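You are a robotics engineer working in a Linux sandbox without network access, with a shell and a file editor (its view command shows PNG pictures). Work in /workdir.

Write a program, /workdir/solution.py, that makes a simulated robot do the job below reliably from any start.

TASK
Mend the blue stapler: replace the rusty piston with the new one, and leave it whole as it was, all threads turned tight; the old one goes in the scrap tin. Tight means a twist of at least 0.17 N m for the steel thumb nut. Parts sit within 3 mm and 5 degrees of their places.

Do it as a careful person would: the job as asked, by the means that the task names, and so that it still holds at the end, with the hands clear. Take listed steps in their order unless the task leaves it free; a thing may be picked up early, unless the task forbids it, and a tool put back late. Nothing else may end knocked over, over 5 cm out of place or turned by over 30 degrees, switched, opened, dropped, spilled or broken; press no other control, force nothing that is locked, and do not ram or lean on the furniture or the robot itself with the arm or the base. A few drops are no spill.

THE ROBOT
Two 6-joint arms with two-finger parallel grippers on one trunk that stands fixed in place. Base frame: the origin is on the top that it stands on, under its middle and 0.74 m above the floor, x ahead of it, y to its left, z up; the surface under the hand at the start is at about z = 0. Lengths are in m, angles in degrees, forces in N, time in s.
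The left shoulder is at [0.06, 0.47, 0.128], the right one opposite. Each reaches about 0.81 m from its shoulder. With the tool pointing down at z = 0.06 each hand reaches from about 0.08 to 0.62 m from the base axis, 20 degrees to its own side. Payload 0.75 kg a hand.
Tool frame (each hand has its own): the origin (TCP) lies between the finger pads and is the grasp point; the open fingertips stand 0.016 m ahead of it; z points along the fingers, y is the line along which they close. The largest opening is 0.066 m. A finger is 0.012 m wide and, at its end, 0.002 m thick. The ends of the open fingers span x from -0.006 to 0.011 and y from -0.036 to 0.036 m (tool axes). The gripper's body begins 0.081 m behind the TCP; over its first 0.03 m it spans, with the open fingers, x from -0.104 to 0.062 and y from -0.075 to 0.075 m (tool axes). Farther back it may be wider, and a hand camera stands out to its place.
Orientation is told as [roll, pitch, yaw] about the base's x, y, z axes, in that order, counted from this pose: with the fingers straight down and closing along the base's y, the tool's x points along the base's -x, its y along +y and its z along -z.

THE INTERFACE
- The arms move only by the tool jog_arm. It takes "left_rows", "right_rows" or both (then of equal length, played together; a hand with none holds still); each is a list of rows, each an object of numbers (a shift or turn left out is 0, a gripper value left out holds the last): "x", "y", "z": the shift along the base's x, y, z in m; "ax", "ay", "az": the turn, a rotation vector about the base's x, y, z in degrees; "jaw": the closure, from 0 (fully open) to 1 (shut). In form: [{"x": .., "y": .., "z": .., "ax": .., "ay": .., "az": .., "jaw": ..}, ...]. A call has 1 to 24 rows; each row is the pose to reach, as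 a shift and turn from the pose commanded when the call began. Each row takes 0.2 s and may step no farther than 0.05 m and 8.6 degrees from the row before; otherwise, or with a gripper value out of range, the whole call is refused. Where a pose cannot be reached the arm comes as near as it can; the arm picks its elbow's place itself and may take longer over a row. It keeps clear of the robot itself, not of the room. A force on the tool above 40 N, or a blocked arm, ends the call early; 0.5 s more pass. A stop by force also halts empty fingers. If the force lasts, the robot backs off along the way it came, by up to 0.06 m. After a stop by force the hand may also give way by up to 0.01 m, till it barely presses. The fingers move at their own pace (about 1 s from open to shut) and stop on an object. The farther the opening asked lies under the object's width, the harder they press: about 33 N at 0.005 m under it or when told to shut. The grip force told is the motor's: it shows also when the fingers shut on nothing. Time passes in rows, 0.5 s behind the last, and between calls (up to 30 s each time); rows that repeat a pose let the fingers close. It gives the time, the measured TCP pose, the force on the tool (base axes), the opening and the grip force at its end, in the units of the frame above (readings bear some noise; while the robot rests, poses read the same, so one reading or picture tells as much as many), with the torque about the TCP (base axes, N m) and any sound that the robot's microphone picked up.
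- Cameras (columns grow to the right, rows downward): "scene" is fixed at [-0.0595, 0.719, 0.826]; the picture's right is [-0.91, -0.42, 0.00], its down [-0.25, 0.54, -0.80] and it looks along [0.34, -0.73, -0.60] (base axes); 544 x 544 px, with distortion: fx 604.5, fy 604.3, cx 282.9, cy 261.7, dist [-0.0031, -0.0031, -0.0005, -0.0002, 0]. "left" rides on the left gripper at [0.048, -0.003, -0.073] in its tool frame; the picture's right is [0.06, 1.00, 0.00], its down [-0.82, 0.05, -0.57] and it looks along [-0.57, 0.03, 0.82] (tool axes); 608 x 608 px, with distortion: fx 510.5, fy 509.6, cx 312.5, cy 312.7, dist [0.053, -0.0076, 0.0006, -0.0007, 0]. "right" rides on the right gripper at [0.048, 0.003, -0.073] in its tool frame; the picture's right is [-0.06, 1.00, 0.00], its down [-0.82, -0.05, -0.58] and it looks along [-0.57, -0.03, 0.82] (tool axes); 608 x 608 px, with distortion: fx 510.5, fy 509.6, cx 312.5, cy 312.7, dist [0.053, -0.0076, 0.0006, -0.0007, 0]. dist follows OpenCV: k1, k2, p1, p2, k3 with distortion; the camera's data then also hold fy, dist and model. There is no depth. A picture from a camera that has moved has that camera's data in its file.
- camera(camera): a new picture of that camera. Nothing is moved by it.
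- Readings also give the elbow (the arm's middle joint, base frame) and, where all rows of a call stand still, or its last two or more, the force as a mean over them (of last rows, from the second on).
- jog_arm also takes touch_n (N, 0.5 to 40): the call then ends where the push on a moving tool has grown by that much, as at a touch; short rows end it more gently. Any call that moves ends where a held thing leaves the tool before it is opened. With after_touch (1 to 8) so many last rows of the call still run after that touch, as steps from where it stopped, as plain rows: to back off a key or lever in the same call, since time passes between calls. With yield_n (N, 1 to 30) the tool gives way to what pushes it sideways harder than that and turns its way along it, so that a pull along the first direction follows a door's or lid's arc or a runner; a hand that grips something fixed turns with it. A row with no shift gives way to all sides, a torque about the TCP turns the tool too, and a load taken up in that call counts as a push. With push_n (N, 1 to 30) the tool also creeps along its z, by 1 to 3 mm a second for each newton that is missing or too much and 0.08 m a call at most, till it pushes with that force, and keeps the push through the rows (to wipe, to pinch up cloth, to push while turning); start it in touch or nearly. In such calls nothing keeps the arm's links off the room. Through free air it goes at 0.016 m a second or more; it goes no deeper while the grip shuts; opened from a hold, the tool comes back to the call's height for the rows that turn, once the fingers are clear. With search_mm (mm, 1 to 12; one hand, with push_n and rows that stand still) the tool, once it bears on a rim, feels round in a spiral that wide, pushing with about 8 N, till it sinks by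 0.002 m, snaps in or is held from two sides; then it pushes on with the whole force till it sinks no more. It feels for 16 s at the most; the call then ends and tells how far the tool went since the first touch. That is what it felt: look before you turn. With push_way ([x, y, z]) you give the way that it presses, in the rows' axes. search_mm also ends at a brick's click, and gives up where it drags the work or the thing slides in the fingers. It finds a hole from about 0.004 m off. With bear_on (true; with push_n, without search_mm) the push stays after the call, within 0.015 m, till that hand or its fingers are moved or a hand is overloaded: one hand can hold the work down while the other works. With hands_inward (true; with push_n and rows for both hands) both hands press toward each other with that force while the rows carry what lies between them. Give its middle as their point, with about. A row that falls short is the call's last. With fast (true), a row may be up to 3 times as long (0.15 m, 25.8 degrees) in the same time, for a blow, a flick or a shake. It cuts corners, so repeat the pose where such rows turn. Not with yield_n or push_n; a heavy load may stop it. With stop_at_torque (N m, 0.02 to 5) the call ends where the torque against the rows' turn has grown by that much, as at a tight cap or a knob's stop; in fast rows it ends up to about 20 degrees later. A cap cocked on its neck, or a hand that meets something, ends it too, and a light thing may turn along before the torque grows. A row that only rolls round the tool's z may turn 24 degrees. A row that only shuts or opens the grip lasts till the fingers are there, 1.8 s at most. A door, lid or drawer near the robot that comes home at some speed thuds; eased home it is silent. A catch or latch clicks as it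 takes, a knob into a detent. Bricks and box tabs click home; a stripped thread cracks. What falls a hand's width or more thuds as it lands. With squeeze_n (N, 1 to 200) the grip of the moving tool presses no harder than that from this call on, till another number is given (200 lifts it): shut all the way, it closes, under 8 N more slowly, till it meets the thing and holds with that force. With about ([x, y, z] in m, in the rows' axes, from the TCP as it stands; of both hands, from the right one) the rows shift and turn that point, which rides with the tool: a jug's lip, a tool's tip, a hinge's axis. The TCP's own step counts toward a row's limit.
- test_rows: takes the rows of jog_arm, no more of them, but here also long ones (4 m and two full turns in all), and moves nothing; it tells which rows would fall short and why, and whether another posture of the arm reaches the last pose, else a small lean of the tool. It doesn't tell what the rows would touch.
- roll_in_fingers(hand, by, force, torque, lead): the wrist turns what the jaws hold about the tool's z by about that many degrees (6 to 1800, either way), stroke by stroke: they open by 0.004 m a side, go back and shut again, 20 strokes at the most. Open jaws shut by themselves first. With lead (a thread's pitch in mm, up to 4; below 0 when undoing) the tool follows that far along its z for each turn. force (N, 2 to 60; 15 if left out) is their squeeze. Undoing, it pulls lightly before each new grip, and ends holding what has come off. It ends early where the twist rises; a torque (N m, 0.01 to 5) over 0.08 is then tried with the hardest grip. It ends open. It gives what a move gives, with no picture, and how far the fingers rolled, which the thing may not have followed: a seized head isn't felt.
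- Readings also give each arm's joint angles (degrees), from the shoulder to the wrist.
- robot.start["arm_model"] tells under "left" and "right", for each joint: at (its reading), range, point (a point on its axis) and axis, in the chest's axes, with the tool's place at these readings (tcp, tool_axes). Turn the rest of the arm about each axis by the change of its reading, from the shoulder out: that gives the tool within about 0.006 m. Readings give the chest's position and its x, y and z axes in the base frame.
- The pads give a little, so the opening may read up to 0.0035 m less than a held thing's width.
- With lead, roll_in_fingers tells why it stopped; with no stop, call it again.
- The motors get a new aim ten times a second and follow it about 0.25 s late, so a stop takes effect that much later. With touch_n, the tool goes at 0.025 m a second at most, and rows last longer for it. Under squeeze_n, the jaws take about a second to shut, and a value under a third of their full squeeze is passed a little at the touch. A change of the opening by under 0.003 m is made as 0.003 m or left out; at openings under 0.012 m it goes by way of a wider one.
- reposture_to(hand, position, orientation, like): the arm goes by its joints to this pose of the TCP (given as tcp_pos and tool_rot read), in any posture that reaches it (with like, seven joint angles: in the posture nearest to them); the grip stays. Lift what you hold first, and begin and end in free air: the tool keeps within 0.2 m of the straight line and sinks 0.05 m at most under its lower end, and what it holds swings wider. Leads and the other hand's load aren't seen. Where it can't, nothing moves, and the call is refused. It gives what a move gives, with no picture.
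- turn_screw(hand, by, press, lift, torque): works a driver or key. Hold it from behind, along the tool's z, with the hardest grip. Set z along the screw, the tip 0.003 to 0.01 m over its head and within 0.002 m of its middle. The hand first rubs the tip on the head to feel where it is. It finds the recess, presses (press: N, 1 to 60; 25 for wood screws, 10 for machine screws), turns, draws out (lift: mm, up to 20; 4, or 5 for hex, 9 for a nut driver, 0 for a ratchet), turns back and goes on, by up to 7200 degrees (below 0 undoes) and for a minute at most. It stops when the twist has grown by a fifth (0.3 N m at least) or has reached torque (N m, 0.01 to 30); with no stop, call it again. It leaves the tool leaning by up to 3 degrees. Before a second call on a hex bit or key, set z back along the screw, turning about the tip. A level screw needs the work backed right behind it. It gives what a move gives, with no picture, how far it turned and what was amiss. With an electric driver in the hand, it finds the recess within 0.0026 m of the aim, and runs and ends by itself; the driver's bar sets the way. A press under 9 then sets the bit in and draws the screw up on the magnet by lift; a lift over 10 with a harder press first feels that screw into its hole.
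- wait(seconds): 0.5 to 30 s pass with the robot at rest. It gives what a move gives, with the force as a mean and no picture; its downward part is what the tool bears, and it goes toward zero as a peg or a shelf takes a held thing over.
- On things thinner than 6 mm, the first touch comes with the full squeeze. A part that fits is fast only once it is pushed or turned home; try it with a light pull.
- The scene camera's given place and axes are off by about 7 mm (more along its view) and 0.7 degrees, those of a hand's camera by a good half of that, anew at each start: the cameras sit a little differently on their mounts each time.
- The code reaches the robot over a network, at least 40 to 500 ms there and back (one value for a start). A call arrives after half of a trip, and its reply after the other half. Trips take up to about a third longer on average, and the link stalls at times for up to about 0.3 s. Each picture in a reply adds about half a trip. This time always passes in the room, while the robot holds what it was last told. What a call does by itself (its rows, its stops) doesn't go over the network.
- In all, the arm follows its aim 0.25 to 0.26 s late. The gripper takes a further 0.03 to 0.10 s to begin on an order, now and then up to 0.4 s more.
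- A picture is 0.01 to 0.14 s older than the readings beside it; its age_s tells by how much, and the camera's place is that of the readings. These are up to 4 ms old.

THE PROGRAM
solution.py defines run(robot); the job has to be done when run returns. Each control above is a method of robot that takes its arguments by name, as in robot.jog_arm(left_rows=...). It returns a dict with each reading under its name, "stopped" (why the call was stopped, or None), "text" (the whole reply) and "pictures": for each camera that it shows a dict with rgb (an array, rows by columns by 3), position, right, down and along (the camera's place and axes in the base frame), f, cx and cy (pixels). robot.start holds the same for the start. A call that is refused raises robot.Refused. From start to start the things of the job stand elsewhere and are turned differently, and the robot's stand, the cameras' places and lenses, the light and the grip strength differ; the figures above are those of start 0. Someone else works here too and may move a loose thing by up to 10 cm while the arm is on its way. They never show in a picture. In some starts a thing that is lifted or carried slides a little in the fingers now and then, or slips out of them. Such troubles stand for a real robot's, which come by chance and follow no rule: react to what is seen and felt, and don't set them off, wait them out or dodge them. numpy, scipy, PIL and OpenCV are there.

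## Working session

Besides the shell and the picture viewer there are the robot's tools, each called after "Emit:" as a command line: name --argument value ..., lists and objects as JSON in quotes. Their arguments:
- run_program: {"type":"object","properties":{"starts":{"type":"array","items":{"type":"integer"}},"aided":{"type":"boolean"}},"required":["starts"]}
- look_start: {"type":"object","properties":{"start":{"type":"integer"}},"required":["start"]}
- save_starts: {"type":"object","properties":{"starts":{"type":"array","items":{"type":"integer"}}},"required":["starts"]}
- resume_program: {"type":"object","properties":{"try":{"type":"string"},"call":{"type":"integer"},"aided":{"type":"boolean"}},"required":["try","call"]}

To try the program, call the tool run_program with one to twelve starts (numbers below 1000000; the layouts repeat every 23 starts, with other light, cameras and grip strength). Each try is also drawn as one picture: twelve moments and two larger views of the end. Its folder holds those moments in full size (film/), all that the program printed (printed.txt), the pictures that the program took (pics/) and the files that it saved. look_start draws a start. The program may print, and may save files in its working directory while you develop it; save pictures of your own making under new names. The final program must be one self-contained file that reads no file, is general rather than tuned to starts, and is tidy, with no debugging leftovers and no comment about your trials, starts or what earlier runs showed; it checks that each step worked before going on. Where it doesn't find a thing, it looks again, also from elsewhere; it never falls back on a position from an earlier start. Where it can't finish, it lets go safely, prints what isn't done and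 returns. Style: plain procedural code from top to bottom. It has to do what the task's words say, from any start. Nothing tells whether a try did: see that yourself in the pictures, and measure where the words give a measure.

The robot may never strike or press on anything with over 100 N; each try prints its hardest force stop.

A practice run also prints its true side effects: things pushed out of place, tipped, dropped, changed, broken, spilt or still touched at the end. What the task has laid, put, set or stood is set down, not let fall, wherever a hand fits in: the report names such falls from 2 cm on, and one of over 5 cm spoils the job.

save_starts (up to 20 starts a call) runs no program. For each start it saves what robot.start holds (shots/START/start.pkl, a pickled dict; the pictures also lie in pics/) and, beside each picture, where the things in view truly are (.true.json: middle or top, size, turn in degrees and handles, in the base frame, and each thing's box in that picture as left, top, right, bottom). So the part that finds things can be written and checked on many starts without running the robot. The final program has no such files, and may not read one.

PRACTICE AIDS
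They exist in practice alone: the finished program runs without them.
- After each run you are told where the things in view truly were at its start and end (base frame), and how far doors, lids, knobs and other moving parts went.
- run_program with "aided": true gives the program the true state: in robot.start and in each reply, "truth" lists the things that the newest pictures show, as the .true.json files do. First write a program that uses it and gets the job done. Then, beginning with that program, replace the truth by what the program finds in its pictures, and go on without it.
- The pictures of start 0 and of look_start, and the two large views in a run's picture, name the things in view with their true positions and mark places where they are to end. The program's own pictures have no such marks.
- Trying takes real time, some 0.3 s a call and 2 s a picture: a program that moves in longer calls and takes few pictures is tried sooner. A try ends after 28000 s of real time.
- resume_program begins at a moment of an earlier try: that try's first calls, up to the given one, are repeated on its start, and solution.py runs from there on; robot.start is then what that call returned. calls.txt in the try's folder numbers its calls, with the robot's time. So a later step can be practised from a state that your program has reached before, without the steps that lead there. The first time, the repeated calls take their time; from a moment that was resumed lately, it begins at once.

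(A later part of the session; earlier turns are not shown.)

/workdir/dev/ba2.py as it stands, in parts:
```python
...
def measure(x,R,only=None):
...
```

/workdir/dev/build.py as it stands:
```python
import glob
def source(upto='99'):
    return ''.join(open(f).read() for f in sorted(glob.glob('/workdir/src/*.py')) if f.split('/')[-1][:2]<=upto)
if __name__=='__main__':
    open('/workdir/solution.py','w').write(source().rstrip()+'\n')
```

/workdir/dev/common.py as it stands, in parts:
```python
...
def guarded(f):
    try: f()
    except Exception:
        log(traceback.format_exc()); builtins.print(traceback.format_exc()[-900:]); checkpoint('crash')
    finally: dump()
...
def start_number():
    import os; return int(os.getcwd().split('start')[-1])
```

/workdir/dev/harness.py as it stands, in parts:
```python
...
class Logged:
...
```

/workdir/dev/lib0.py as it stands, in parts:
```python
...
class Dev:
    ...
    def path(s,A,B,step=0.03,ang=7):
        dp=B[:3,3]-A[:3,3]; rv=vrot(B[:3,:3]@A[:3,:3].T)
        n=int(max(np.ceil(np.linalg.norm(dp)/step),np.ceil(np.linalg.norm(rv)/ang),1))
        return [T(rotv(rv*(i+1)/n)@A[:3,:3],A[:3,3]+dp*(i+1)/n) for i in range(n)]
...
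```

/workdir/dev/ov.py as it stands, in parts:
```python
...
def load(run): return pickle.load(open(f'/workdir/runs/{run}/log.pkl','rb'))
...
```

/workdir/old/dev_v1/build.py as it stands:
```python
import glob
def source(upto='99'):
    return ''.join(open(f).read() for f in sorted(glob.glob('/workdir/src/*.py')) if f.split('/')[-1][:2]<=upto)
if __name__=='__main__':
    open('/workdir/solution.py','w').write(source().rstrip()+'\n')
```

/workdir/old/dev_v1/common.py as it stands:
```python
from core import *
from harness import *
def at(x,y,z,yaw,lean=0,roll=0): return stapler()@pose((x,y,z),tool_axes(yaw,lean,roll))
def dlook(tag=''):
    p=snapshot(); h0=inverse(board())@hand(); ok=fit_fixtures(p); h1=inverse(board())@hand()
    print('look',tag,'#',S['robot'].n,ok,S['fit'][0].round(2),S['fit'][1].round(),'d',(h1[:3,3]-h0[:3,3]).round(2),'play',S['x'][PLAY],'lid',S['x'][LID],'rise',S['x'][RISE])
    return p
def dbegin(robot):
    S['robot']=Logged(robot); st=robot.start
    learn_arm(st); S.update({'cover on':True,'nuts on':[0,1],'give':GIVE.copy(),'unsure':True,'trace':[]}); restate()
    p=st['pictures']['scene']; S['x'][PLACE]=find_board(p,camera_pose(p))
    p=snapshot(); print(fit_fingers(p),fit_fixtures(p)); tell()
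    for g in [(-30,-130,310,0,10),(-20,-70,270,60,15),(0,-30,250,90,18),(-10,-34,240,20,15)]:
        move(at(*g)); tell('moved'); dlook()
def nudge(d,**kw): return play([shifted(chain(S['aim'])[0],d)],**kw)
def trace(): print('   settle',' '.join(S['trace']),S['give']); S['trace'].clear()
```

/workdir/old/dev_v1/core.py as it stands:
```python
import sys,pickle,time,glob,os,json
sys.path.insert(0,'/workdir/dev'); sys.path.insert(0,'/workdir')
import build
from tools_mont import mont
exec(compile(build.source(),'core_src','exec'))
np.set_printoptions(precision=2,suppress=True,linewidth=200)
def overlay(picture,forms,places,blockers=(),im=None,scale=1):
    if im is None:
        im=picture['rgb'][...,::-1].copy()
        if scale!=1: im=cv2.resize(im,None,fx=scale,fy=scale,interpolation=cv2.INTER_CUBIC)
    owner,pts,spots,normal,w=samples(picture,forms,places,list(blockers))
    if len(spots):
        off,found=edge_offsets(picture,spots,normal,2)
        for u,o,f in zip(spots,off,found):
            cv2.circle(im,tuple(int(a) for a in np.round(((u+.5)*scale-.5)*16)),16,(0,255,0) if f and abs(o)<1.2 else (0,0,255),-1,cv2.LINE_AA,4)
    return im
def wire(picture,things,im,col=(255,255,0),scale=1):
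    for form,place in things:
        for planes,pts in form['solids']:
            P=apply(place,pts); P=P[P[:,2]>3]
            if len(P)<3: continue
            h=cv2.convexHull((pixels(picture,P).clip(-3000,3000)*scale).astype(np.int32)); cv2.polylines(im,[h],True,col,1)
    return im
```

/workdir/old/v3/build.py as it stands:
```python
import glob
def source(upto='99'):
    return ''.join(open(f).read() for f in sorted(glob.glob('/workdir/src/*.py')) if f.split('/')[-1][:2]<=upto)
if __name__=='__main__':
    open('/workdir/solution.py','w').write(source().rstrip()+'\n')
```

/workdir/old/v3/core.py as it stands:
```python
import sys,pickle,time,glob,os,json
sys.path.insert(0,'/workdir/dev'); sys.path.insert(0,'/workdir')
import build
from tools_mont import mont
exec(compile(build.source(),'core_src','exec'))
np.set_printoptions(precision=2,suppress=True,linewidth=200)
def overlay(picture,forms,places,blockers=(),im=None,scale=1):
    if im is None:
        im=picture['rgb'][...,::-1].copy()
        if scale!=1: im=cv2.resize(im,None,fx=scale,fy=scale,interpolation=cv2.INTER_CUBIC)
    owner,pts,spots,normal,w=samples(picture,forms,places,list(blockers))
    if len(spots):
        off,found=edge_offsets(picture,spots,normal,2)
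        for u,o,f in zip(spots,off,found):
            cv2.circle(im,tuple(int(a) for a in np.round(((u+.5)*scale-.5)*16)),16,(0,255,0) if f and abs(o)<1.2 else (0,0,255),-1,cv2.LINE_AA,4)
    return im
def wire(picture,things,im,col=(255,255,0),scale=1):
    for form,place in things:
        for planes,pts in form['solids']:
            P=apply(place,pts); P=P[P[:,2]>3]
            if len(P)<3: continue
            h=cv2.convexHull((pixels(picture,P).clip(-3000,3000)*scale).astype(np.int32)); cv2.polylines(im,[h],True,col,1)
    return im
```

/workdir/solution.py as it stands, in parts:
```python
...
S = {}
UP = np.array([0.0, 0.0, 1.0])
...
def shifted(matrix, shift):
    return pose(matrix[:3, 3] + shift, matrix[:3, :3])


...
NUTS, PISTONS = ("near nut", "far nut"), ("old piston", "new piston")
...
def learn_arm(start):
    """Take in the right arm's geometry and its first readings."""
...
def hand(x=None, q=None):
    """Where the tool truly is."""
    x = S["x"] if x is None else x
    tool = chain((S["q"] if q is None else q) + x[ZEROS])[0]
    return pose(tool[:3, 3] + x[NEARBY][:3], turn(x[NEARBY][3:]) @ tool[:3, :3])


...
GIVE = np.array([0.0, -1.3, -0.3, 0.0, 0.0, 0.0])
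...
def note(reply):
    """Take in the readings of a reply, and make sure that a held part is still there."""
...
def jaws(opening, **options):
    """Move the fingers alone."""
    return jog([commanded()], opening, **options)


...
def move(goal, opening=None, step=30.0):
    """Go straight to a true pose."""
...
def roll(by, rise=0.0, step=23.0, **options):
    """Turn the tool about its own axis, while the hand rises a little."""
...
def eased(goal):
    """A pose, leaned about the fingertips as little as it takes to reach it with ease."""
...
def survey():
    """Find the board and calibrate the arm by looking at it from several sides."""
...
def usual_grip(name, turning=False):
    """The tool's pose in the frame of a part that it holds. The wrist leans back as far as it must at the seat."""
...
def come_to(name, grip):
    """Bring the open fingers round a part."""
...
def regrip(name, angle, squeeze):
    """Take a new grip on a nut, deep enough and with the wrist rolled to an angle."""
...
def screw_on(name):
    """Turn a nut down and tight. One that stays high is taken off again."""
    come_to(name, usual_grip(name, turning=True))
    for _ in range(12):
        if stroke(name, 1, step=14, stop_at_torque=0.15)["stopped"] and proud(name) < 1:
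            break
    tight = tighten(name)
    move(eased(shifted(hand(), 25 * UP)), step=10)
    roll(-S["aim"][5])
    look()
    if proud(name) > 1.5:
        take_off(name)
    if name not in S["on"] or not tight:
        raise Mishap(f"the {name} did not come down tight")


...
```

Emit:
run_program --starts '[300,301,302,303,304,305,306,307,308,309,310,311]'

```text
start 300: the program ran to its end; ended at 949 s after 577 calls; force stops 0; side effects: none; picture: runs/041_start300/film.png
truly, at the start (base frame, m): new piston middle [0.36, -0.289, 0.062], turned -90.0 degrees; stapler head cover middle [0.32, -0.03, 0.169], turned -90.0 degrees; steel thumb nut middle [0.32, 0.004, 0.188], turned -90.0 degrees; steel thumb nut middle [0.32, -0.064, 0.188], turned -90.0 degrees; scrap tin top [0.225, -0.315, 0.016], turned -90.0 degrees; scrap tin middle [0.225, -0.315, 0.025], turned -90.0 degrees; clamped air stapler middle [0.32, -0.099, 0.103], turned -90.0 degrees; seat foam middle [0.48, 0.6, 0.032]; service board middle [0.3, -0.08, 0.031], turned -90.0 degrees; bare seat pad middle [0.48, 0.6, 0.008], turned -94.0 degrees
truly, at the end (base frame, m): stapler head cover middle [0.32, -0.031, 0.169], turned -90.0 degrees; steel thumb nut middle [0.319, 0.003, 0.188], turned 61.0 degrees; steel thumb nut middle [0.319, -0.065, 0.188], turned 21.0 degrees; rusty piston middle [0.228, -0.303, 0.034], turned 57.0 degrees; scrap tin top [0.225, -0.315, 0.016], turned -90.0 degrees; scrap tin middle [0.225, -0.315, 0.025], turned -90.0 degrees; clamped air stapler middle [0.319, -0.1, 0.103], turned -90.0 degrees; seat foam middle [0.48, 0.6, 0.032]; bare seat pad middle [0.48, 0.6, 0.008], turned -94.0 degrees; service board middle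 [0.3, -0.08, 0.031], turned -90.0 degrees
The stapler is mended.

start 301: the program ran to its end; ended at 920 s after 639 calls; force stops 0; side effects: none; picture: runs/041_start301/film.png
truly, at the start (base frame, m): new piston middle [0.36, -0.289, 0.062], turned -90.0 degrees; stapler head cover middle [0.32, -0.03, 0.169], turned -90.0 degrees; steel thumb nut middle [0.32, 0.004, 0.188], turned -90.0 degrees; steel thumb nut middle [0.32, -0.064, 0.188], turned -90.0 degrees; scrap tin top [0.225, -0.315, 0.016], turned -90.0 degrees; clamped air stapler middle [0.32, -0.099, 0.103], turned -90.0 degrees; seat foam middle [0.48, 0.6, 0.032]; scrap tin middle [0.225, -0.315, 0.025], turned -90.0 degrees; bare seat pad middle [0.48, 0.6, 0.008], turned -94.0 degrees; service board middle [0.3, -0.08, 0.031], turned -90.0 degrees; stapler leaflet middle [0.589, -0.113, 0.133], turned -89.0 degrees
truly, at the end (base frame, m): stapler head cover middle [0.319, -0.03, 0.169], turned -90.0 degrees; steel thumb nut middle [0.319, 0.004, 0.188], turned 42.0 degrees; steel thumb nut middle [0.32, -0.064, 0.188], turned -12.0 degrees; rusty piston middle [0.225, -0.301, 0.034], turned 54.0 degrees; scrap tin top [0.225, -0.315, 0.016], turned -90.0 degrees; clamped air stapler middle [0.32, -0.099, 0.103], turned -90.0 degrees; seat foam middle [0.48, 0.6, 0.032]; scrap tin middle [0.225, -0.315, 0.025], turned -90.0 degrees; bare seat pad middle [0.48, 0.6, 0.008], turned -94.0 degrees; service board middle [0.3, -0.08, 0.031], turned -90.0 degrees; stapler leaflet middle [0.589, -0.113, 0.133], turned -89.0 degrees
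Mishap: the far nut did not come down tight.
The stapler is mended.

start 302: the program ran to its end; ended at 1035 s after 600 calls; force stops 0; side effects: none; picture: runs/041_start302/film.png
truly, at the start (base frame, m): new piston middle [0.36, -0.289, 0.062], turned -90.0 degrees; stapler head cover middle [0.32, -0.03, 0.169], turned -90.0 degrees; steel thumb nut middle [0.32, 0.004, 0.188], turned -90.0 degrees; steel thumb nut middle [0.32, -0.064, 0.188], turned -90.0 degrees; scrap tin top [0.225, -0.315, 0.016], turned -90.0 degrees; scrap tin middle [0.225, -0.315, 0.025], turned -90.0 degrees; clamped air stapler middle [0.32, -0.099, 0.103], turned -90.0 degrees; seat foam middle [0.48, 0.6, 0.032]; bare seat pad middle [0.48, 0.6, 0.008], turned -94.0 degrees; service board middle [0.3, -0.08, 0.031], turned -90.0 degrees; staple strip middle [0.525, -0.465, 0.005], turned -105.0 degrees
truly, at the end (base frame, m): stapler head cover middle [0.32, -0.03, 0.169], turned -90.0 degrees; steel thumb nut middle [0.319, 0.004, 0.188], turned 57.0 degrees; steel thumb nut middle [0.319, -0.064, 0.188], turned 23.0 degrees; rusty piston middle [0.224, -0.305, 0.034], turned 125.0 degrees; scrap tin top [0.225, -0.315, 0.016], turned -90.0 degrees; scrap tin middle [0.225, -0.315, 0.025], turned -90.0 degrees; clamped air stapler middle [0.32, -0.099, 0.103], turned -90.0 degrees; seat foam middle [0.48, 0.6, 0.032]; bare seat pad middle [0.48, 0.6, 0.008], turned -94.0 degrees; service board middle [0.3, -0.08, 0.031], turned -90.0 degrees
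Mishap: the far nut climbed up its stud.
Mishap: the arm fell short of its aim.
The stapler is mended.

start 303: the program ran to its end; ended at 1234 s after 668 calls; force stops 0; side effects: none; picture: runs/041_start303/film.png
truly, at the start (base frame, m): new piston middle [0.36, -0.289, 0.062], turned -90.0 degrees; stapler head cover middle [0.32, -0.03, 0.169], turned -90.0 degrees; steel thumb nut middle [0.32, 0.004, 0.188], turned -90.0 degrees; steel thumb nut middle [0.32, -0.064, 0.188], turned -90.0 degrees; scrap tin top [0.225, -0.315, 0.016], turned -90.0 degrees; clamped air stapler middle [0.32, -0.099, 0.103], turned -90.0 degrees; scrap tin middle [0.225, -0.315, 0.025], turned -90.0 degrees; service board middle [0.3, -0.08, 0.031], turned -90.0 degrees; seat foam middle [0.48, 0.6, 0.032]; bare seat pad middle [0.48, 0.6, 0.008], turned -94.0 degrees; stapler leaflet middle [0.593, -0.089, 0.133], turned -92.0 degrees
truly, at the end (base frame, m): stapler head cover middle [0.319, -0.029, 0.169], turned -90.0 degrees; steel thumb nut middle [0.32, 0.004, 0.188], turned 151.0 degrees; steel thumb nut middle [0.32, -0.064, 0.188], turned -19.0 degrees; rusty piston middle [0.226, -0.304, 0.034], turned 68.0 degrees; scrap tin top [0.225, -0.315, 0.016], turned -90.0 degrees; clamped air stapler middle [0.32, -0.099, 0.103], turned -90.0 degrees; scrap tin middle [0.225, -0.315, 0.025], turned -90.0 degrees; service board middle [0.3, -0.08, 0.031], turned -90.0 degrees; seat foam middle [0.48, 0.6, 0.032]; bare seat pad middle [0.48, 0.6, 0.008], turned -94.0 degrees; stapler leaflet middle [0.593, -0.089, 0.133], turned -92.0 degrees
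Mishap: the far nut slipped out of the fingers.
Mishap: the far nut is not where it was.
The stapler is mended.

start 304: the program ran to its end; ended at 950 s after 599 calls; force stops 0; side effects: none; picture: runs/041_start304/film.png
truly, at the start (base frame, m): new piston middle [0.36, -0.289, 0.062], turned -90.0 degrees; stapler head cover middle [0.32, -0.03, 0.169], turned -90.0 degrees; steel thumb nut middle [0.32, 0.004, 0.188], turned -90.0 degrees; steel thumb nut middle [0.32, -0.064, 0.188], turned -90.0 degrees; scrap tin top [0.225, -0.315, 0.016], turned -90.0 degrees; scrap tin middle [0.225, -0.315, 0.025], turned -90.0 degrees; clamped air stapler middle [0.32, -0.099, 0.103], turned -90.0 degrees; seat foam middle [0.48, 0.6, 0.032]; service board middle [0.3, -0.08, 0.031], turned -90.0 degrees; bare seat pad middle [0.48, 0.6, 0.008], turned -94.0 degrees; staple strip middle [0.548, -0.342, 0.009], turned -85.0 degrees; staple box middle [0.549, -0.368, 0.014], turned -87.0 degrees; staple strip middle [0.553, -0.368, 0.009], turned -88.0 degrees; staple strip middle [0.558, -0.394, 0.009], turned -84.0 degrees
truly, at the end (base frame, m): stapler head cover middle [0.32, -0.029, 0.169], turned -90.0 degrees; steel thumb nut middle [0.319, 0.004, 0.188], turned 20.0 degrees; steel thumb nut middle [0.32, -0.064, 0.188], turned 20.0 degrees; rusty piston middle [0.227, -0.303, 0.034], turned 127.0 degrees; scrap tin top [0.225, -0.315, 0.016], turned -90.0 degrees; scrap tin middle [0.225, -0.315, 0.025], turned -90.0 degrees; clamped air stapler middle [0.32, -0.099, 0.103], turned -90.0 degrees; seat foam middle [0.48, 0.6, 0.032]; bare seat pad middle [0.48, 0.6, 0.008], turned -94.0 degrees; service board middle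 [0.3, -0.08, 0.031], turned -90.0 degrees; staple strip middle [0.548, -0.342, 0.009], turned -85.0 degrees; staple box middle [0.549, -0.368, 0.014], turned -87.0 degrees; staple strip middle [0.553, -0.368, 0.009], turned -88.0 degrees
Mishap: the valve is not where it was.
The stapler is mended.

start 305: the program ran to its end; ended at 873 s after 569 calls; force stops 0; side effects: none; picture: runs/041_start305/film.png
truly, at the start (base frame, m): new piston middle [0.36, -0.289, 0.062], turned -90.0 degrees; stapler head cover middle [0.32, -0.03, 0.169], turned -90.0 degrees; steel thumb nut middle [0.32, 0.004, 0.188], turned -90.0 degrees; steel thumb nut middle [0.32, -0.064, 0.188], turned -90.0 degrees; scrap tin top [0.225, -0.315, 0.016], turned -90.0 degrees; scrap tin middle [0.225, -0.315, 0.025], turned -90.0 degrees; clamped air stapler middle [0.32, -0.099, 0.103], turned -90.0 degrees; seat foam middle [0.48, 0.6, 0.032]; service board middle [0.3, -0.08, 0.031], turned -90.0 degrees; bare seat pad middle [0.48, 0.6, 0.008], turned -94.0 degrees; staple strip middle [0.545, -0.358, 0.009], turned -95.0 degrees; staple box middle [0.542, -0.384, 0.014], turned -97.0 degrees; staple strip middle [0.546, -0.384, 0.009], turned -98.0 degrees; staple strip middle [0.546, -0.41, 0.009], turned -94.0 degrees; staple strip middle [0.519, -0.465, 0.005], turned -88.0 degrees
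truly, at the end (base frame, m): stapler head cover middle [0.322, -0.028, 0.169], turned -90.0 degrees; steel thumb nut middle [0.321, 0.005, 0.188], turned 1.0 degrees; steel thumb nut middle [0.321, -0.063, 0.188], turned 42.0 degrees; rusty piston middle [0.225, -0.307, 0.034], turned 116.0 degrees; scrap tin top [0.225, -0.315, 0.016], turned -90.0 degrees; scrap tin middle [0.225, -0.315, 0.025], turned -90.0 degrees; clamped air stapler middle [0.321, -0.098, 0.103], turned -90.0 degrees; seat foam middle [0.48, 0.6, 0.032]; bare seat pad middle [0.48, 0.6, 0.008], turned -94.0 degrees; service board middle [0.3, -0.08, 0.031], turned -90.0 degrees; staple strip middle [0.545, -0.358, 0.009], turned -95.0 degrees; staple box middle [0.542, -0.384, 0.014], turned -97.0 degrees; staple strip middle [0.546, -0.384, 0.009], turned -98.0 degrees
The stapler is mended.

start 306: the program ran to its end; ended at 1063 s after 579 calls; force stops 0; side effects: none; picture: runs/041_start306/film.png
truly, at the start (base frame, m): new piston middle [0.36, -0.289, 0.062], turned -90.0 degrees; stapler head cover middle [0.32, -0.03, 0.169], turned -90.0 degrees; steel thumb nut middle [0.32, 0.004, 0.188], turned -90.0 degrees; steel thumb nut middle [0.32, -0.064, 0.188], turned -90.0 degrees; scrap tin top [0.225, -0.315, 0.016], turned -90.0 degrees; scrap tin middle [0.225, -0.315, 0.025], turned -90.0 degrees; clamped air stapler middle [0.32, -0.099, 0.103], turned -90.0 degrees; seat foam middle [0.48, 0.6, 0.032]; service board middle [0.3, -0.08, 0.031], turned -90.0 degrees; bare seat pad middle [0.48, 0.6, 0.008], turned -94.0 degrees; pliers middle [0.504, 0.313, 0.008], turned 2.0 degrees; staple strip middle [0.567, -0.347, 0.009], turned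 -78.0 degrees; staple strip middle [0.527, -0.459, 0.005], turned -92.0 degrees; staple box middle [0.571, -0.373, 0.014], turned -80.0 degrees; staple strip middle [0.575, -0.372, 0.009], turned -81.0 degrees
truly, at the end (base frame, m): stapler head cover middle [0.321, -0.03, 0.169], turned -90.0 degrees; steel thumb nut middle [0.32, 0.004, 0.188], turned 50.0 degrees; steel thumb nut middle [0.32, -0.064, 0.188], turned 40.0 degrees; rusty piston middle [0.226, -0.305, 0.034], turned 56.0 degrees; scrap tin top [0.225, -0.315, 0.016], turned -90.0 degrees; scrap tin middle [0.225, -0.315, 0.025], turned -90.0 degrees; clamped air stapler middle [0.32, -0.099, 0.103], turned -90.0 degrees; seat foam middle [0.48, 0.6, 0.032]; service board middle [0.3, -0.08, 0.031], turned -90.0 degrees; bare seat pad middle [0.48, 0.6, 0.008], turned -94.0 degrees; pliers middle [0.504, 0.313, 0.008], turned 2.0 degrees; staple strip middle [0.567, -0.347, 0.009], turned -78.0 degrees
Mishap: the near nut slipped out of the fingers.
The stapler is mended.

start 307: the program ran to its end; ended at 892 s after 593 calls; force stops 0; side effects: none; picture: runs/041_start307/film.png
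truly, at the start (base frame, m): new piston middle [0.36, -0.289, 0.062], turned -90.0 degrees; stapler head cover middle [0.32, -0.03, 0.169], turned -90.0 degrees; steel thumb nut middle [0.32, 0.004, 0.188], turned -90.0 degrees; steel thumb nut middle [0.32, -0.064, 0.188], turned -90.0 degrees; scrap tin top [0.225, -0.315, 0.016], turned -90.0 degrees; clamped air stapler middle [0.32, -0.099, 0.103], turned -90.0 degrees; scrap tin middle [0.225, -0.315, 0.025], turned -90.0 degrees; service board middle [0.3, -0.08, 0.031], turned -90.0 degrees; seat foam middle [0.48, 0.6, 0.032]; bare seat pad middle [0.48, 0.6, 0.008], turned -94.0 degrees; stapler leaflet middle [0.576, -0.095, 0.133], turned -86.0 degrees
truly, at the end (base frame, m): stapler head cover middle [0.32, -0.029, 0.169], turned -90.0 degrees; steel thumb nut middle [0.319, 0.005, 0.188], turned -33.0 degrees; steel thumb nut middle [0.32, -0.063, 0.188], turned 41.0 degrees; rusty piston middle [0.226, -0.306, 0.034], turned 121.0 degrees; scrap tin top [0.225, -0.315, 0.016], turned -90.0 degrees; clamped air stapler middle [0.32, -0.098, 0.103], turned -90.0 degrees; scrap tin middle [0.225, -0.315, 0.025], turned -90.0 degrees; service board middle [0.3, -0.08, 0.031], turned -90.0 degrees; seat foam middle [0.48, 0.6, 0.032]; bare seat pad middle [0.48, 0.6, 0.008], turned -94.0 degrees; stapler leaflet middle [0.576, -0.095, 0.133], turned -86.0 degrees
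The stapler is mended.

start 308: the program ran to its end; ended at 883 s after 574 calls; force stops 0; side effects: none; picture: runs/041_start308/film.png
truly, at the start (base frame, m): new piston middle [0.36, -0.289, 0.062], turned -90.0 degrees; stapler head cover middle [0.32, -0.03, 0.169], turned -90.0 degrees; steel thumb nut middle [0.32, 0.004, 0.188], turned -90.0 degrees; steel thumb nut middle [0.32, -0.064, 0.188], turned -90.0 degrees; scrap tin top [0.225, -0.315, 0.016], turned -90.0 degrees; clamped air stapler middle [0.32, -0.099, 0.103], turned -90.0 degrees; seat foam middle [0.48, 0.6, 0.032]; scrap tin middle [0.225, -0.315, 0.025], turned -90.0 degrees; bare seat pad middle [0.48, 0.6, 0.008], turned -94.0 degrees; service board middle [0.3, -0.08, 0.031], turned -90.0 degrees; stapler leaflet middle [0.586, -0.12, 0.133], turned -90.0 degrees
truly, at the end (base frame, m): stapler head cover middle [0.32, -0.029, 0.169], turned -90.0 degrees; steel thumb nut middle [0.32, 0.004, 0.188], turned 74.0 degrees; steel thumb nut middle [0.32, -0.064, 0.188], turned 27.0 degrees; rusty piston middle [0.224, -0.305, 0.034], turned 63.0 degrees; scrap tin top [0.225, -0.315, 0.016], turned -90.0 degrees; clamped air stapler middle [0.32, -0.099, 0.103], turned -90.0 degrees; seat foam middle [0.48, 0.6, 0.032]; scrap tin middle [0.225, -0.315, 0.025], turned -90.0 degrees; bare seat pad middle [0.48, 0.6, 0.008], turned -94.0 degrees; service board middle [0.3, -0.08, 0.031], turned -90.0 degrees; stapler leaflet middle [0.586, -0.12, 0.133], turned -90.0 degrees
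Mishap: the far nut climbed up its stud.
The stapler is mended.

start 309: the program ran to its end; ended at 1047 s after 622 calls; force stops 0; side effects: none; picture: runs/041_start309/film.png
truly, at the start (base frame, m): new piston middle [0.36, -0.289, 0.062], turned -90.0 degrees; stapler head cover middle [0.32, -0.03, 0.169], turned -90.0 degrees; steel thumb nut middle [0.32, 0.004, 0.188], turned -90.0 degrees; steel thumb nut middle [0.32, -0.064, 0.188], turned -90.0 degrees; scrap tin top [0.225, -0.315, 0.016], turned -90.0 degrees; scrap tin middle [0.225, -0.315, 0.025], turned -90.0 degrees; clamped air stapler middle [0.32, -0.099, 0.103], turned -90.0 degrees; seat foam middle [0.48, 0.6, 0.032]; service board middle [0.3, -0.08, 0.031], turned -90.0 degrees; bare seat pad middle [0.48, 0.6, 0.008], turned -94.0 degrees; staple strip middle [0.507, -0.46, 0.005], turned -82.0 degrees
truly, at the end (base frame, m): stapler head cover middle [0.321, -0.028, 0.169], turned -90.0 degrees; steel thumb nut middle [0.321, 0.005, 0.188], turned 13.0 degrees; steel thumb nut middle [0.32, -0.063, 0.188], turned 42.0 degrees; rusty piston middle [0.224, -0.302, 0.034], turned 64.0 degrees; scrap tin top [0.225, -0.315, 0.016], turned -90.0 degrees; scrap tin middle [0.225, -0.315, 0.025], turned -90.0 degrees; clamped air stapler middle [0.32, -0.098, 0.103], turned -90.0 degrees; seat foam middle [0.48, 0.6, 0.032]; bare seat pad middle [0.48, 0.6, 0.008], turned -94.0 degrees; service board middle [0.3, -0.08, 0.031], turned -90.0 degrees; staple strip middle [0.507, -0.46, 0.005], turned -82.0 degrees
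Mishap: the far nut climbed up its stud.
The stapler is mended.

start 310: the program ran to its end; ended at 970 s after 637 calls; force stops 0; side effects: none; picture: runs/041_start310/film.png
truly, at the start (base frame, m): new piston middle [0.36, -0.289, 0.062], turned -90.0 degrees; stapler head cover middle [0.32, -0.03, 0.169], turned -90.0 degrees; steel thumb nut middle [0.32, 0.004, 0.188], turned -90.0 degrees; steel thumb nut middle [0.32, -0.064, 0.188], turned -90.0 degrees; scrap tin top [0.225, -0.315, 0.016], turned -90.0 degrees; clamped air stapler middle [0.32, -0.099, 0.103], turned -90.0 degrees; scrap tin middle [0.225, -0.315, 0.025], turned -90.0 degrees; seat foam middle [0.48, 0.6, 0.032]; service board middle [0.3, -0.08, 0.031], turned -90.0 degrees; bare seat pad middle [0.48, 0.6, 0.008], turned -94.0 degrees; stapler leaflet middle [0.582, -0.076, 0.133], turned -87.0 degrees
truly, at the end (base frame, m): stapler head cover middle [0.321, -0.03, 0.169], turned -90.0 degrees; steel thumb nut middle [0.32, 0.004, 0.188], turned 38.0 degrees; steel thumb nut middle [0.32, -0.064, 0.188], turned 67.0 degrees; rusty piston middle [0.223, -0.304, 0.034], turned 64.0 degrees; scrap tin top [0.225, -0.315, 0.016], turned -90.0 degrees; clamped air stapler middle [0.32, -0.099, 0.103], turned -90.0 degrees; scrap tin middle [0.225, -0.315, 0.025], turned -90.0 degrees; seat foam middle [0.48, 0.6, 0.032]; service board middle [0.3, -0.08, 0.031], turned -90.0 degrees; bare seat pad middle [0.48, 0.6, 0.008], turned -94.0 degrees; stapler leaflet middle [0.582, -0.076, 0.133], turned -87.0 degrees
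Mishap: the near nut is not where it was.
The stapler is mended.

start 311: the program ran to its end; ended at 1135 s after 586 calls; force stops 0; side effects: none; picture: runs/041_start311/film.png
truly, at the start (base frame, m): new piston middle [0.36, -0.289, 0.062], turned -90.0 degrees; stapler head cover middle [0.32, -0.03, 0.169], turned -90.0 degrees; steel thumb nut middle [0.32, 0.004, 0.188], turned -90.0 degrees; steel thumb nut middle [0.32, -0.064, 0.188], turned -90.0 degrees; scrap tin top [0.225, -0.315, 0.016], turned -90.0 degrees; clamped air stapler middle [0.32, -0.099, 0.103], turned -90.0 degrees; scrap tin middle [0.225, -0.315, 0.025], turned -90.0 degrees; seat foam middle [0.48, 0.6, 0.032]; service board middle [0.3, -0.08, 0.031], turned -90.0 degrees; bare seat pad middle [0.48, 0.6, 0.008], turned -94.0 degrees; stapler leaflet middle [0.586, -0.095, 0.133], turned -95.0 degrees
truly, at the end (base frame, m): stapler head cover middle [0.32, -0.029, 0.169], turned -90.0 degrees; steel thumb nut middle [0.32, 0.004, 0.188], turned 70.0 degrees; steel thumb nut middle [0.32, -0.064, 0.188], turned 46.0 degrees; rusty piston middle [0.224, -0.304, 0.034], turned 110.0 degrees; scrap tin top [0.225, -0.315, 0.016], turned -90.0 degrees; clamped air stapler middle [0.32, -0.099, 0.103], turned -90.0 degrees; scrap tin middle [0.225, -0.315, 0.025], turned -90.0 degrees; seat foam middle [0.48, 0.6, 0.032]; service board middle [0.3, -0.08, 0.031], turned -90.0 degrees; bare seat pad middle [0.48, 0.6, 0.008], turned -94.0 degrees; stapler leaflet middle [0.586, -0.095, 0.133], turned -95.0 degrees
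The stapler is mended.
```

View /workdir/runs/041_start303/film.png

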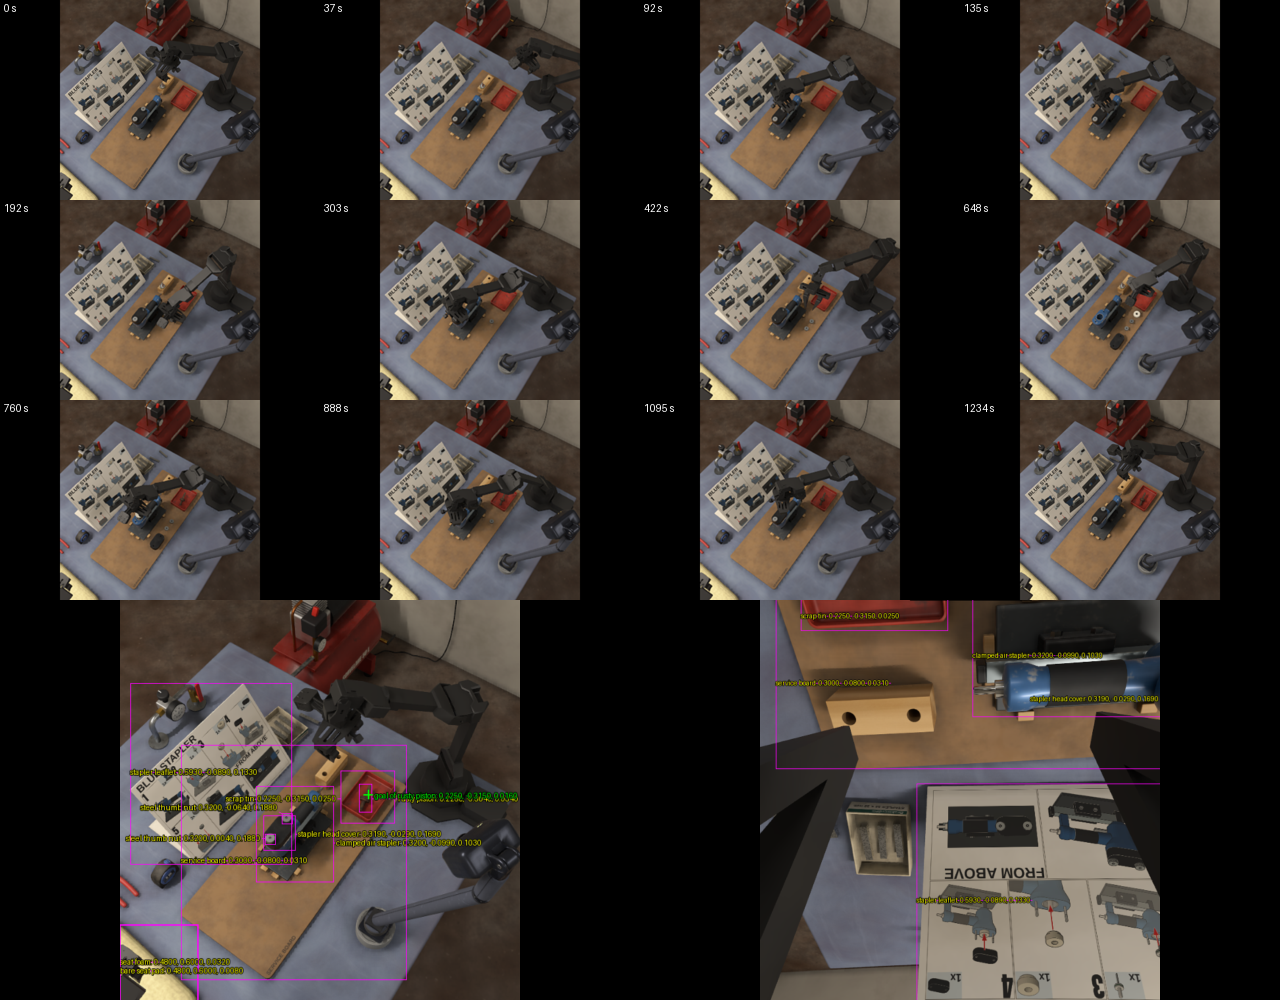

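```bash
cd /workdir; ls runs/041_start302 | head; ls runs/041_start302/pics | wc -l; sed -n '150,153p' runs/041_start302/calls.txt | cut -c1-400; grep -c . runs/041_start302/calls.txt; for d in runs/041_*; do echo $d $(grep -i -o "heard[^;]*\|left the tool\|stopped[^;]\{0,50\}" $d/calls.txt | sort | uniq -c | tr '\n' ' ' | cut -c1-200); done
```

```text
calls.txt
film
film.png
pics
printed.txt
solution.py
220
150 280.1 s jog_arm
151 281.4 s jog_arm
152 283.2 s jog_arm
153 287.1 s jog_arm
600
runs/041_start300
runs/041_start301
runs/041_start302
runs/041_start303
runs/041_start304
runs/041_start305
runs/041_start306
runs/041_start307
runs/041_start308
runs/041_start309
runs/041_start310
runs/041_start311
```

```bash
cd /workdir; cat dev/harness.py; tail -2 runs/041_start301/calls.txt; awk '{print $1,$2,$4}' runs/041_start301/calls.txt | tail -150 | awk '{printf "%s%s ", $1, substr($3,1,1)}' | cut -c1-900
```

```text
import core, pickle, copy, numpy as np, traceback
from core import S
LOG=[];CALLS=[]
def log(*a):
    with open('trace.txt','a') as f: print(*a,file=f)
class Logged:
    def __init__(s,robot,n=0,quiet=False): s._r=robot; s.n=n; s.start=robot.start; s.Refused=robot.Refused; s.last=robot.start; s.quiet=quiet; s.truth=None
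    def __getattr__(s,name):
        f=getattr(s._r,name)
        def g(**kw):
            s.n+=1
            r=f(**kw)
            CALLS.append(dict(n=s.n,name=name,kw=kw,r={k:v for k,v in r.items() if k!='pictures'},aim=S.get('aim',np.zeros(6)).copy()))
            if name=='camera':
                s.truth=r.get('truth')
                LOG.append(dict(n=s.n,pic={k:v for k,v in r['pictures'][kw['camera']].items()},cam=kw['camera'],truth=r.get('truth'),S=state(),r=s.last))
            else:
                if 'right_tcp_pos' in r: s.last={k:v for k,v in r.items() if k!='pictures'}
                extra=[l for l in r['text'].split('\n') if not l.startswith(('left_','right_','chest','clock')) and 'joints allow' not in l and l.strip()]
                if extra and not s.quiet: log('   !',s.n,name,r.get('clock'),extra)
            return r
        return g
def state(): return copy.deepcopy({k:v for k,v in S.items() if k!='robot'})
def checkpoint(name):
    pickle.dump((state(),S['robot'].n),open(f'ck_{name}.pkl','wb')); log('CHECKPOINT',name,S['robot'].n)
def restore(robot,run,name):
    st,n=pickle.load(open(f'/workdir/runs/{run}/ck_{name}.pkl','rb')); S.update(st); S['robot']=Logged(robot,n)
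def dump(): pickle.dump(LOG,open('log.pkl','wb')); pickle.dump(CALLS,open('calls.pkl','wb'))
def tell(tag=''):
    r=S['robot'].last; h=core.inverse(core.stapler())@core.hand()
    log(tag,'#%d t%.0f'%(S['robot'].n,r['clock']),'p',h[:3,3].round(1),'tilt',np.degrees(h[:2,2]).round(1),'yaw %.1f'%core.wrapped(core.heading(h)+180),'w %.1f g %.1f'%(S['width'],r['right_gripper_force']),'F',r['right_force'],'M',r['right_ft_torque'],'lead',(S['aim']-S['q']).round(2),'q',S['q'].round(1))
def truths(*names):
    log('      T',*['%s %s y%s t%s;'%(o['name'][-8:],np.round(1000*np.array(o['centre'])).astype(int),o.get('yaw'),o.get('tilt')) for o in S['robot'].truth or [] if 'centre' in o and any(n in o['name'] for n in names)])
def restore_log(robot,run,n):
    e=[e for e in pickle.load(open(f'/workdir/runs/{run}/log.pkl','rb')) if e['n']==n][0]
    S.update(e['S']); S['robot']=Logged(robot,n); S['robot'].last=e['r']
638 917.2 s jog_arm
639 919.9 s jog_arm
490j 491j 492j 493w 494c 495j 496j 497j 498j 499j 500j 501j 502j 503j 504j 505w 506c 507j 508j 509w 510c 511j 512w 513c 514j 515w 516c 517j 518j 519j 520j 521j 522j 523r 524j 525w 526c 527j 528j 529j 530j 531j 532j 533j 534j 535j 536w 537c 538j 539j 540j 541w 542c 543j 544w 545c 546j 547j 548j 549j 550j 551w 552c 553j 554j 555j 556w 557c 558j 559w 560c 561j 562j 563j 564w 565c 566j 567w 568c 569j 570w 571c 572j 573j 574w 575c 576j 577j 578j 579w 580c 581j 582j 583w 584c 585j 586j 587j 588j 589w 590c 591j 592j 593j 594j 595w 596c 597j 598j 599j 600j 601w 602c 603j 604j 605j 606j 607w 608c 609j 610j 611j 612j 613j 614j 615w 616c 617j 618j 619j 620r 621j 622w 623c 624j 625j 626j 627j 628j 629j 630j 631j 632j 633j 634j 635w 636c 637j 638j 639j 
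```

Emit:
save_starts --starts '[301]'

```text
shots/301: start.pkl, pics/000_scene.true.json, pics/000_right.true.json, pics/000_left.true.json
```

```bash
cd /workdir; cat > dev/measure.py <<'EOF'
import sys; sys.path.insert(0,'/workdir/dev')
from common import *
import pickle
def run(robot):
    st=pickle.load(open('/workdir/shots/%d/start.pkl'%start_number(),'rb'))
    r=Logged(robot); now=robot.start; r.start=st
    S.update({"robot": r, "on": ["new piston", "valve", "cover", *NUTS], "held": None, "lying": {}, "give": GIVE, "unsure": True})
    learn_arm(st); note(now); S['aim']=S['q']+GIVE; S['unsure']=True
    def yaws():
        t=r.camera(camera='scene').get('truth') or []
        t2=r.camera(camera='right').get('truth') or []
        d={}
        for o in t+t2:
            if 'nut' in o['name'] and 'centre' in o: d['far' if o['centre'][1]>-0.03 else 'near']=o.get('yaw')
        return d
    def job():
        core.survey()
        for name in NUTS:
            core.come_to(name, usual_grip(name, turning=True))
            free=[]
            for _ in range(3): core.roll(3); free.append(round(S['twist'],2))
            core.regrip(name,-20,200)
            out=[yaws().get(name[:-4])]
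            for _ in range(6):
                core.roll(2); out.append((round(float(S['twist']),2),yaws().get(name[:-4])))
                if S['twist']>0.33: break
            print(name,'free',[float(f) for f in free],'steps',out)
            jaws(34); core.move(eased(shifted(hand(), 25 * UP)), step=10)
    guarded(job)
EOF
cp dev/measure.py solution.py
```

```text
(no output)
```

Emit:
resume_program --try "041_start301" --call 639 --aided true

```text
start 301: the program ran to its end; ended at 992 s after 91 calls; force stops 0; side effects: none; picture: runs/043_start301/film.png
truly, at the start (base frame, m): new piston middle [0.36, -0.289, 0.062], turned -90.0 degrees; stapler head cover middle [0.32, -0.03, 0.169], turned -90.0 degrees; steel thumb nut middle [0.32, 0.004, 0.188], turned -90.0 degrees; steel thumb nut middle [0.32, -0.064, 0.188], turned -90.0 degrees; scrap tin top [0.225, -0.315, 0.016], turned -90.0 degrees; clamped air stapler middle [0.32, -0.099, 0.103], turned -90.0 degrees; seat foam middle [0.48, 0.6, 0.032]; scrap tin middle [0.225, -0.315, 0.025], turned -90.0 degrees; bare seat pad middle [0.48, 0.6, 0.008], turned -94.0 degrees; service board middle [0.3, -0.08, 0.031], turned -90.0 degrees; stapler leaflet middle [0.589, -0.113, 0.133], turned -89.0 degrees
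truly, at the end (base frame, m): stapler head cover middle [0.319, -0.03, 0.169], turned -90.0 degrees; steel thumb nut middle [0.319, 0.004, 0.188], turned 41.0 degrees; rusty piston middle [0.225, -0.301, 0.034], turned 54.0 degrees; scrap tin top [0.225, -0.315, 0.016], turned -90.0 degrees; clamped air stapler middle [0.32, -0.099, 0.103], turned -90.0 degrees; service board middle [0.3, -0.08, 0.031], turned -90.0 degrees; stapler leaflet middle [0.589, -0.113, 0.133], turned -89.0 degrees; tape measure middle [0.539, 0.17, 0.033], turned -69.0 degrees; seat foam middle [0.48, 0.6, 0.032]; bare seat pad middle [0.48, 0.6, 0.008], turned -94.0 degrees; scrap tin middle [0.225, -0.315, 0.025], turned -90.0 degrees
near nut free [0.04, 0.05, 0.03] steps [-12.0, (0.17, -12.0), (0.23, -12.0), (0.17, -13.0), (0.17, -13.0), (0.16, -13.0), (0.21, -13.0)]
far nut free [0.02, -0.02, -0.04] steps [42.0, (0.19, 42.0), (0.17, 42.0), (0.19, 42.0), (0.23, 42.0), (0.27, 41.0), (0.3, 41.0)]
```

```bash
cd /workdir; python3 - <<'EOF'
s=open('dev/measure.py').read()
s=s.replace("core.roll(3); free","core.roll(-3); free").replace("core.regrip(name,-20,200)","core.regrip(name,20,200)")
s=s.replace("for _ in range(6):","for _ in range(12):").replace("core.roll(2); out","core.roll(-1.5); out").replace("                if S['twist']>0.33: break\n","")
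open('dev/measure_undo.py','w').write(s)
EOF
cp dev/measure_undo.py solution.py; grep -n "roll(\|regrip" solution.py
```

```text
21:            for _ in range(3): core.roll(-3); free.append(round(S['twist'],2))
22:            core.regrip(name,20,200)
25:                core.roll(-1.5); out.append((round(float(S['twist']),2),yaws().get(name[:-4])))
```

Emit:
resume_program --try "041_start301" --call 639 --aided true

```text
start 301: the program ran to its end; ended at 1009 s after 129 calls; force stops 0; side effects: none; picture: runs/044_start301/film.png
truly, at the start (base frame, m): new piston middle [0.36, -0.289, 0.062], turned -90.0 degrees; stapler head cover middle [0.32, -0.03, 0.169], turned -90.0 degrees; steel thumb nut middle [0.32, 0.004, 0.188], turned -90.0 degrees; steel thumb nut middle [0.32, -0.064, 0.188], turned -90.0 degrees; scrap tin top [0.225, -0.315, 0.016], turned -90.0 degrees; clamped air stapler middle [0.32, -0.099, 0.103], turned -90.0 degrees; seat foam middle [0.48, 0.6, 0.032]; scrap tin middle [0.225, -0.315, 0.025], turned -90.0 degrees; bare seat pad middle [0.48, 0.6, 0.008], turned -94.0 degrees; service board middle [0.3, -0.08, 0.031], turned -90.0 degrees; stapler leaflet middle [0.589, -0.113, 0.133], turned -89.0 degrees
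truly, at the end (base frame, m): stapler head cover middle [0.319, -0.03, 0.169], turned -90.0 degrees; steel thumb nut middle [0.319, 0.004, 0.188], turned 46.0 degrees; steel thumb nut middle [0.32, -0.064, 0.188], turned -3.0 degrees; rusty piston middle [0.225, -0.301, 0.034], turned 54.0 degrees; scrap tin top [0.225, -0.315, 0.016], turned -90.0 degrees; clamped air stapler middle [0.32, -0.099, 0.103], turned -90.0 degrees; service board middle [0.3, -0.08, 0.031], turned -90.0 degrees; stapler leaflet middle [0.589, -0.113, 0.133], turned -89.0 degrees; tape measure middle [0.539, 0.17, 0.033], turned -69.0 degrees; seat foam middle [0.48, 0.6, 0.032]; bare seat pad middle [0.48, 0.6, 0.008], turned -94.0 degrees; scrap tin middle [0.225, -0.315, 0.025], turned -90.0 degrees
near nut free [0.0, -0.0, 0.03] steps [-12.0, (-0.2, -12.0), (-0.19, -12.0), (-0.17, -12.0), (-0.18, -11.0), (-0.19, -11.0), (-0.22, -11.0), (-0.22, -11.0), (-0.27, -9.0), (-0.24, -8.0), (-0.2, -7.0), (-0.21, -5.0), (-0.19, -4.0)]
far nut free [-0.0, -0.02, -0.03] steps [42.0, (-0.28, 42.0), (-0.24, 43.0), (-0.2, 43.0), (-0.2, 43.0), (-0.2, 44.0), (-0.13, 44.0), (-0.16, 44.0), (-0.18, 44.0), (-0.18, 44.0), (-0.23, 45.0), (-0.21, 45.0), (-0.19, 46.0)]
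```

```bash
cd /workdir; python3 dev/build.py; cmp solution.py runs/041_start301/solution.py && echo "real solution.py is back in place"
```

```text
real solution.py is back in place
```

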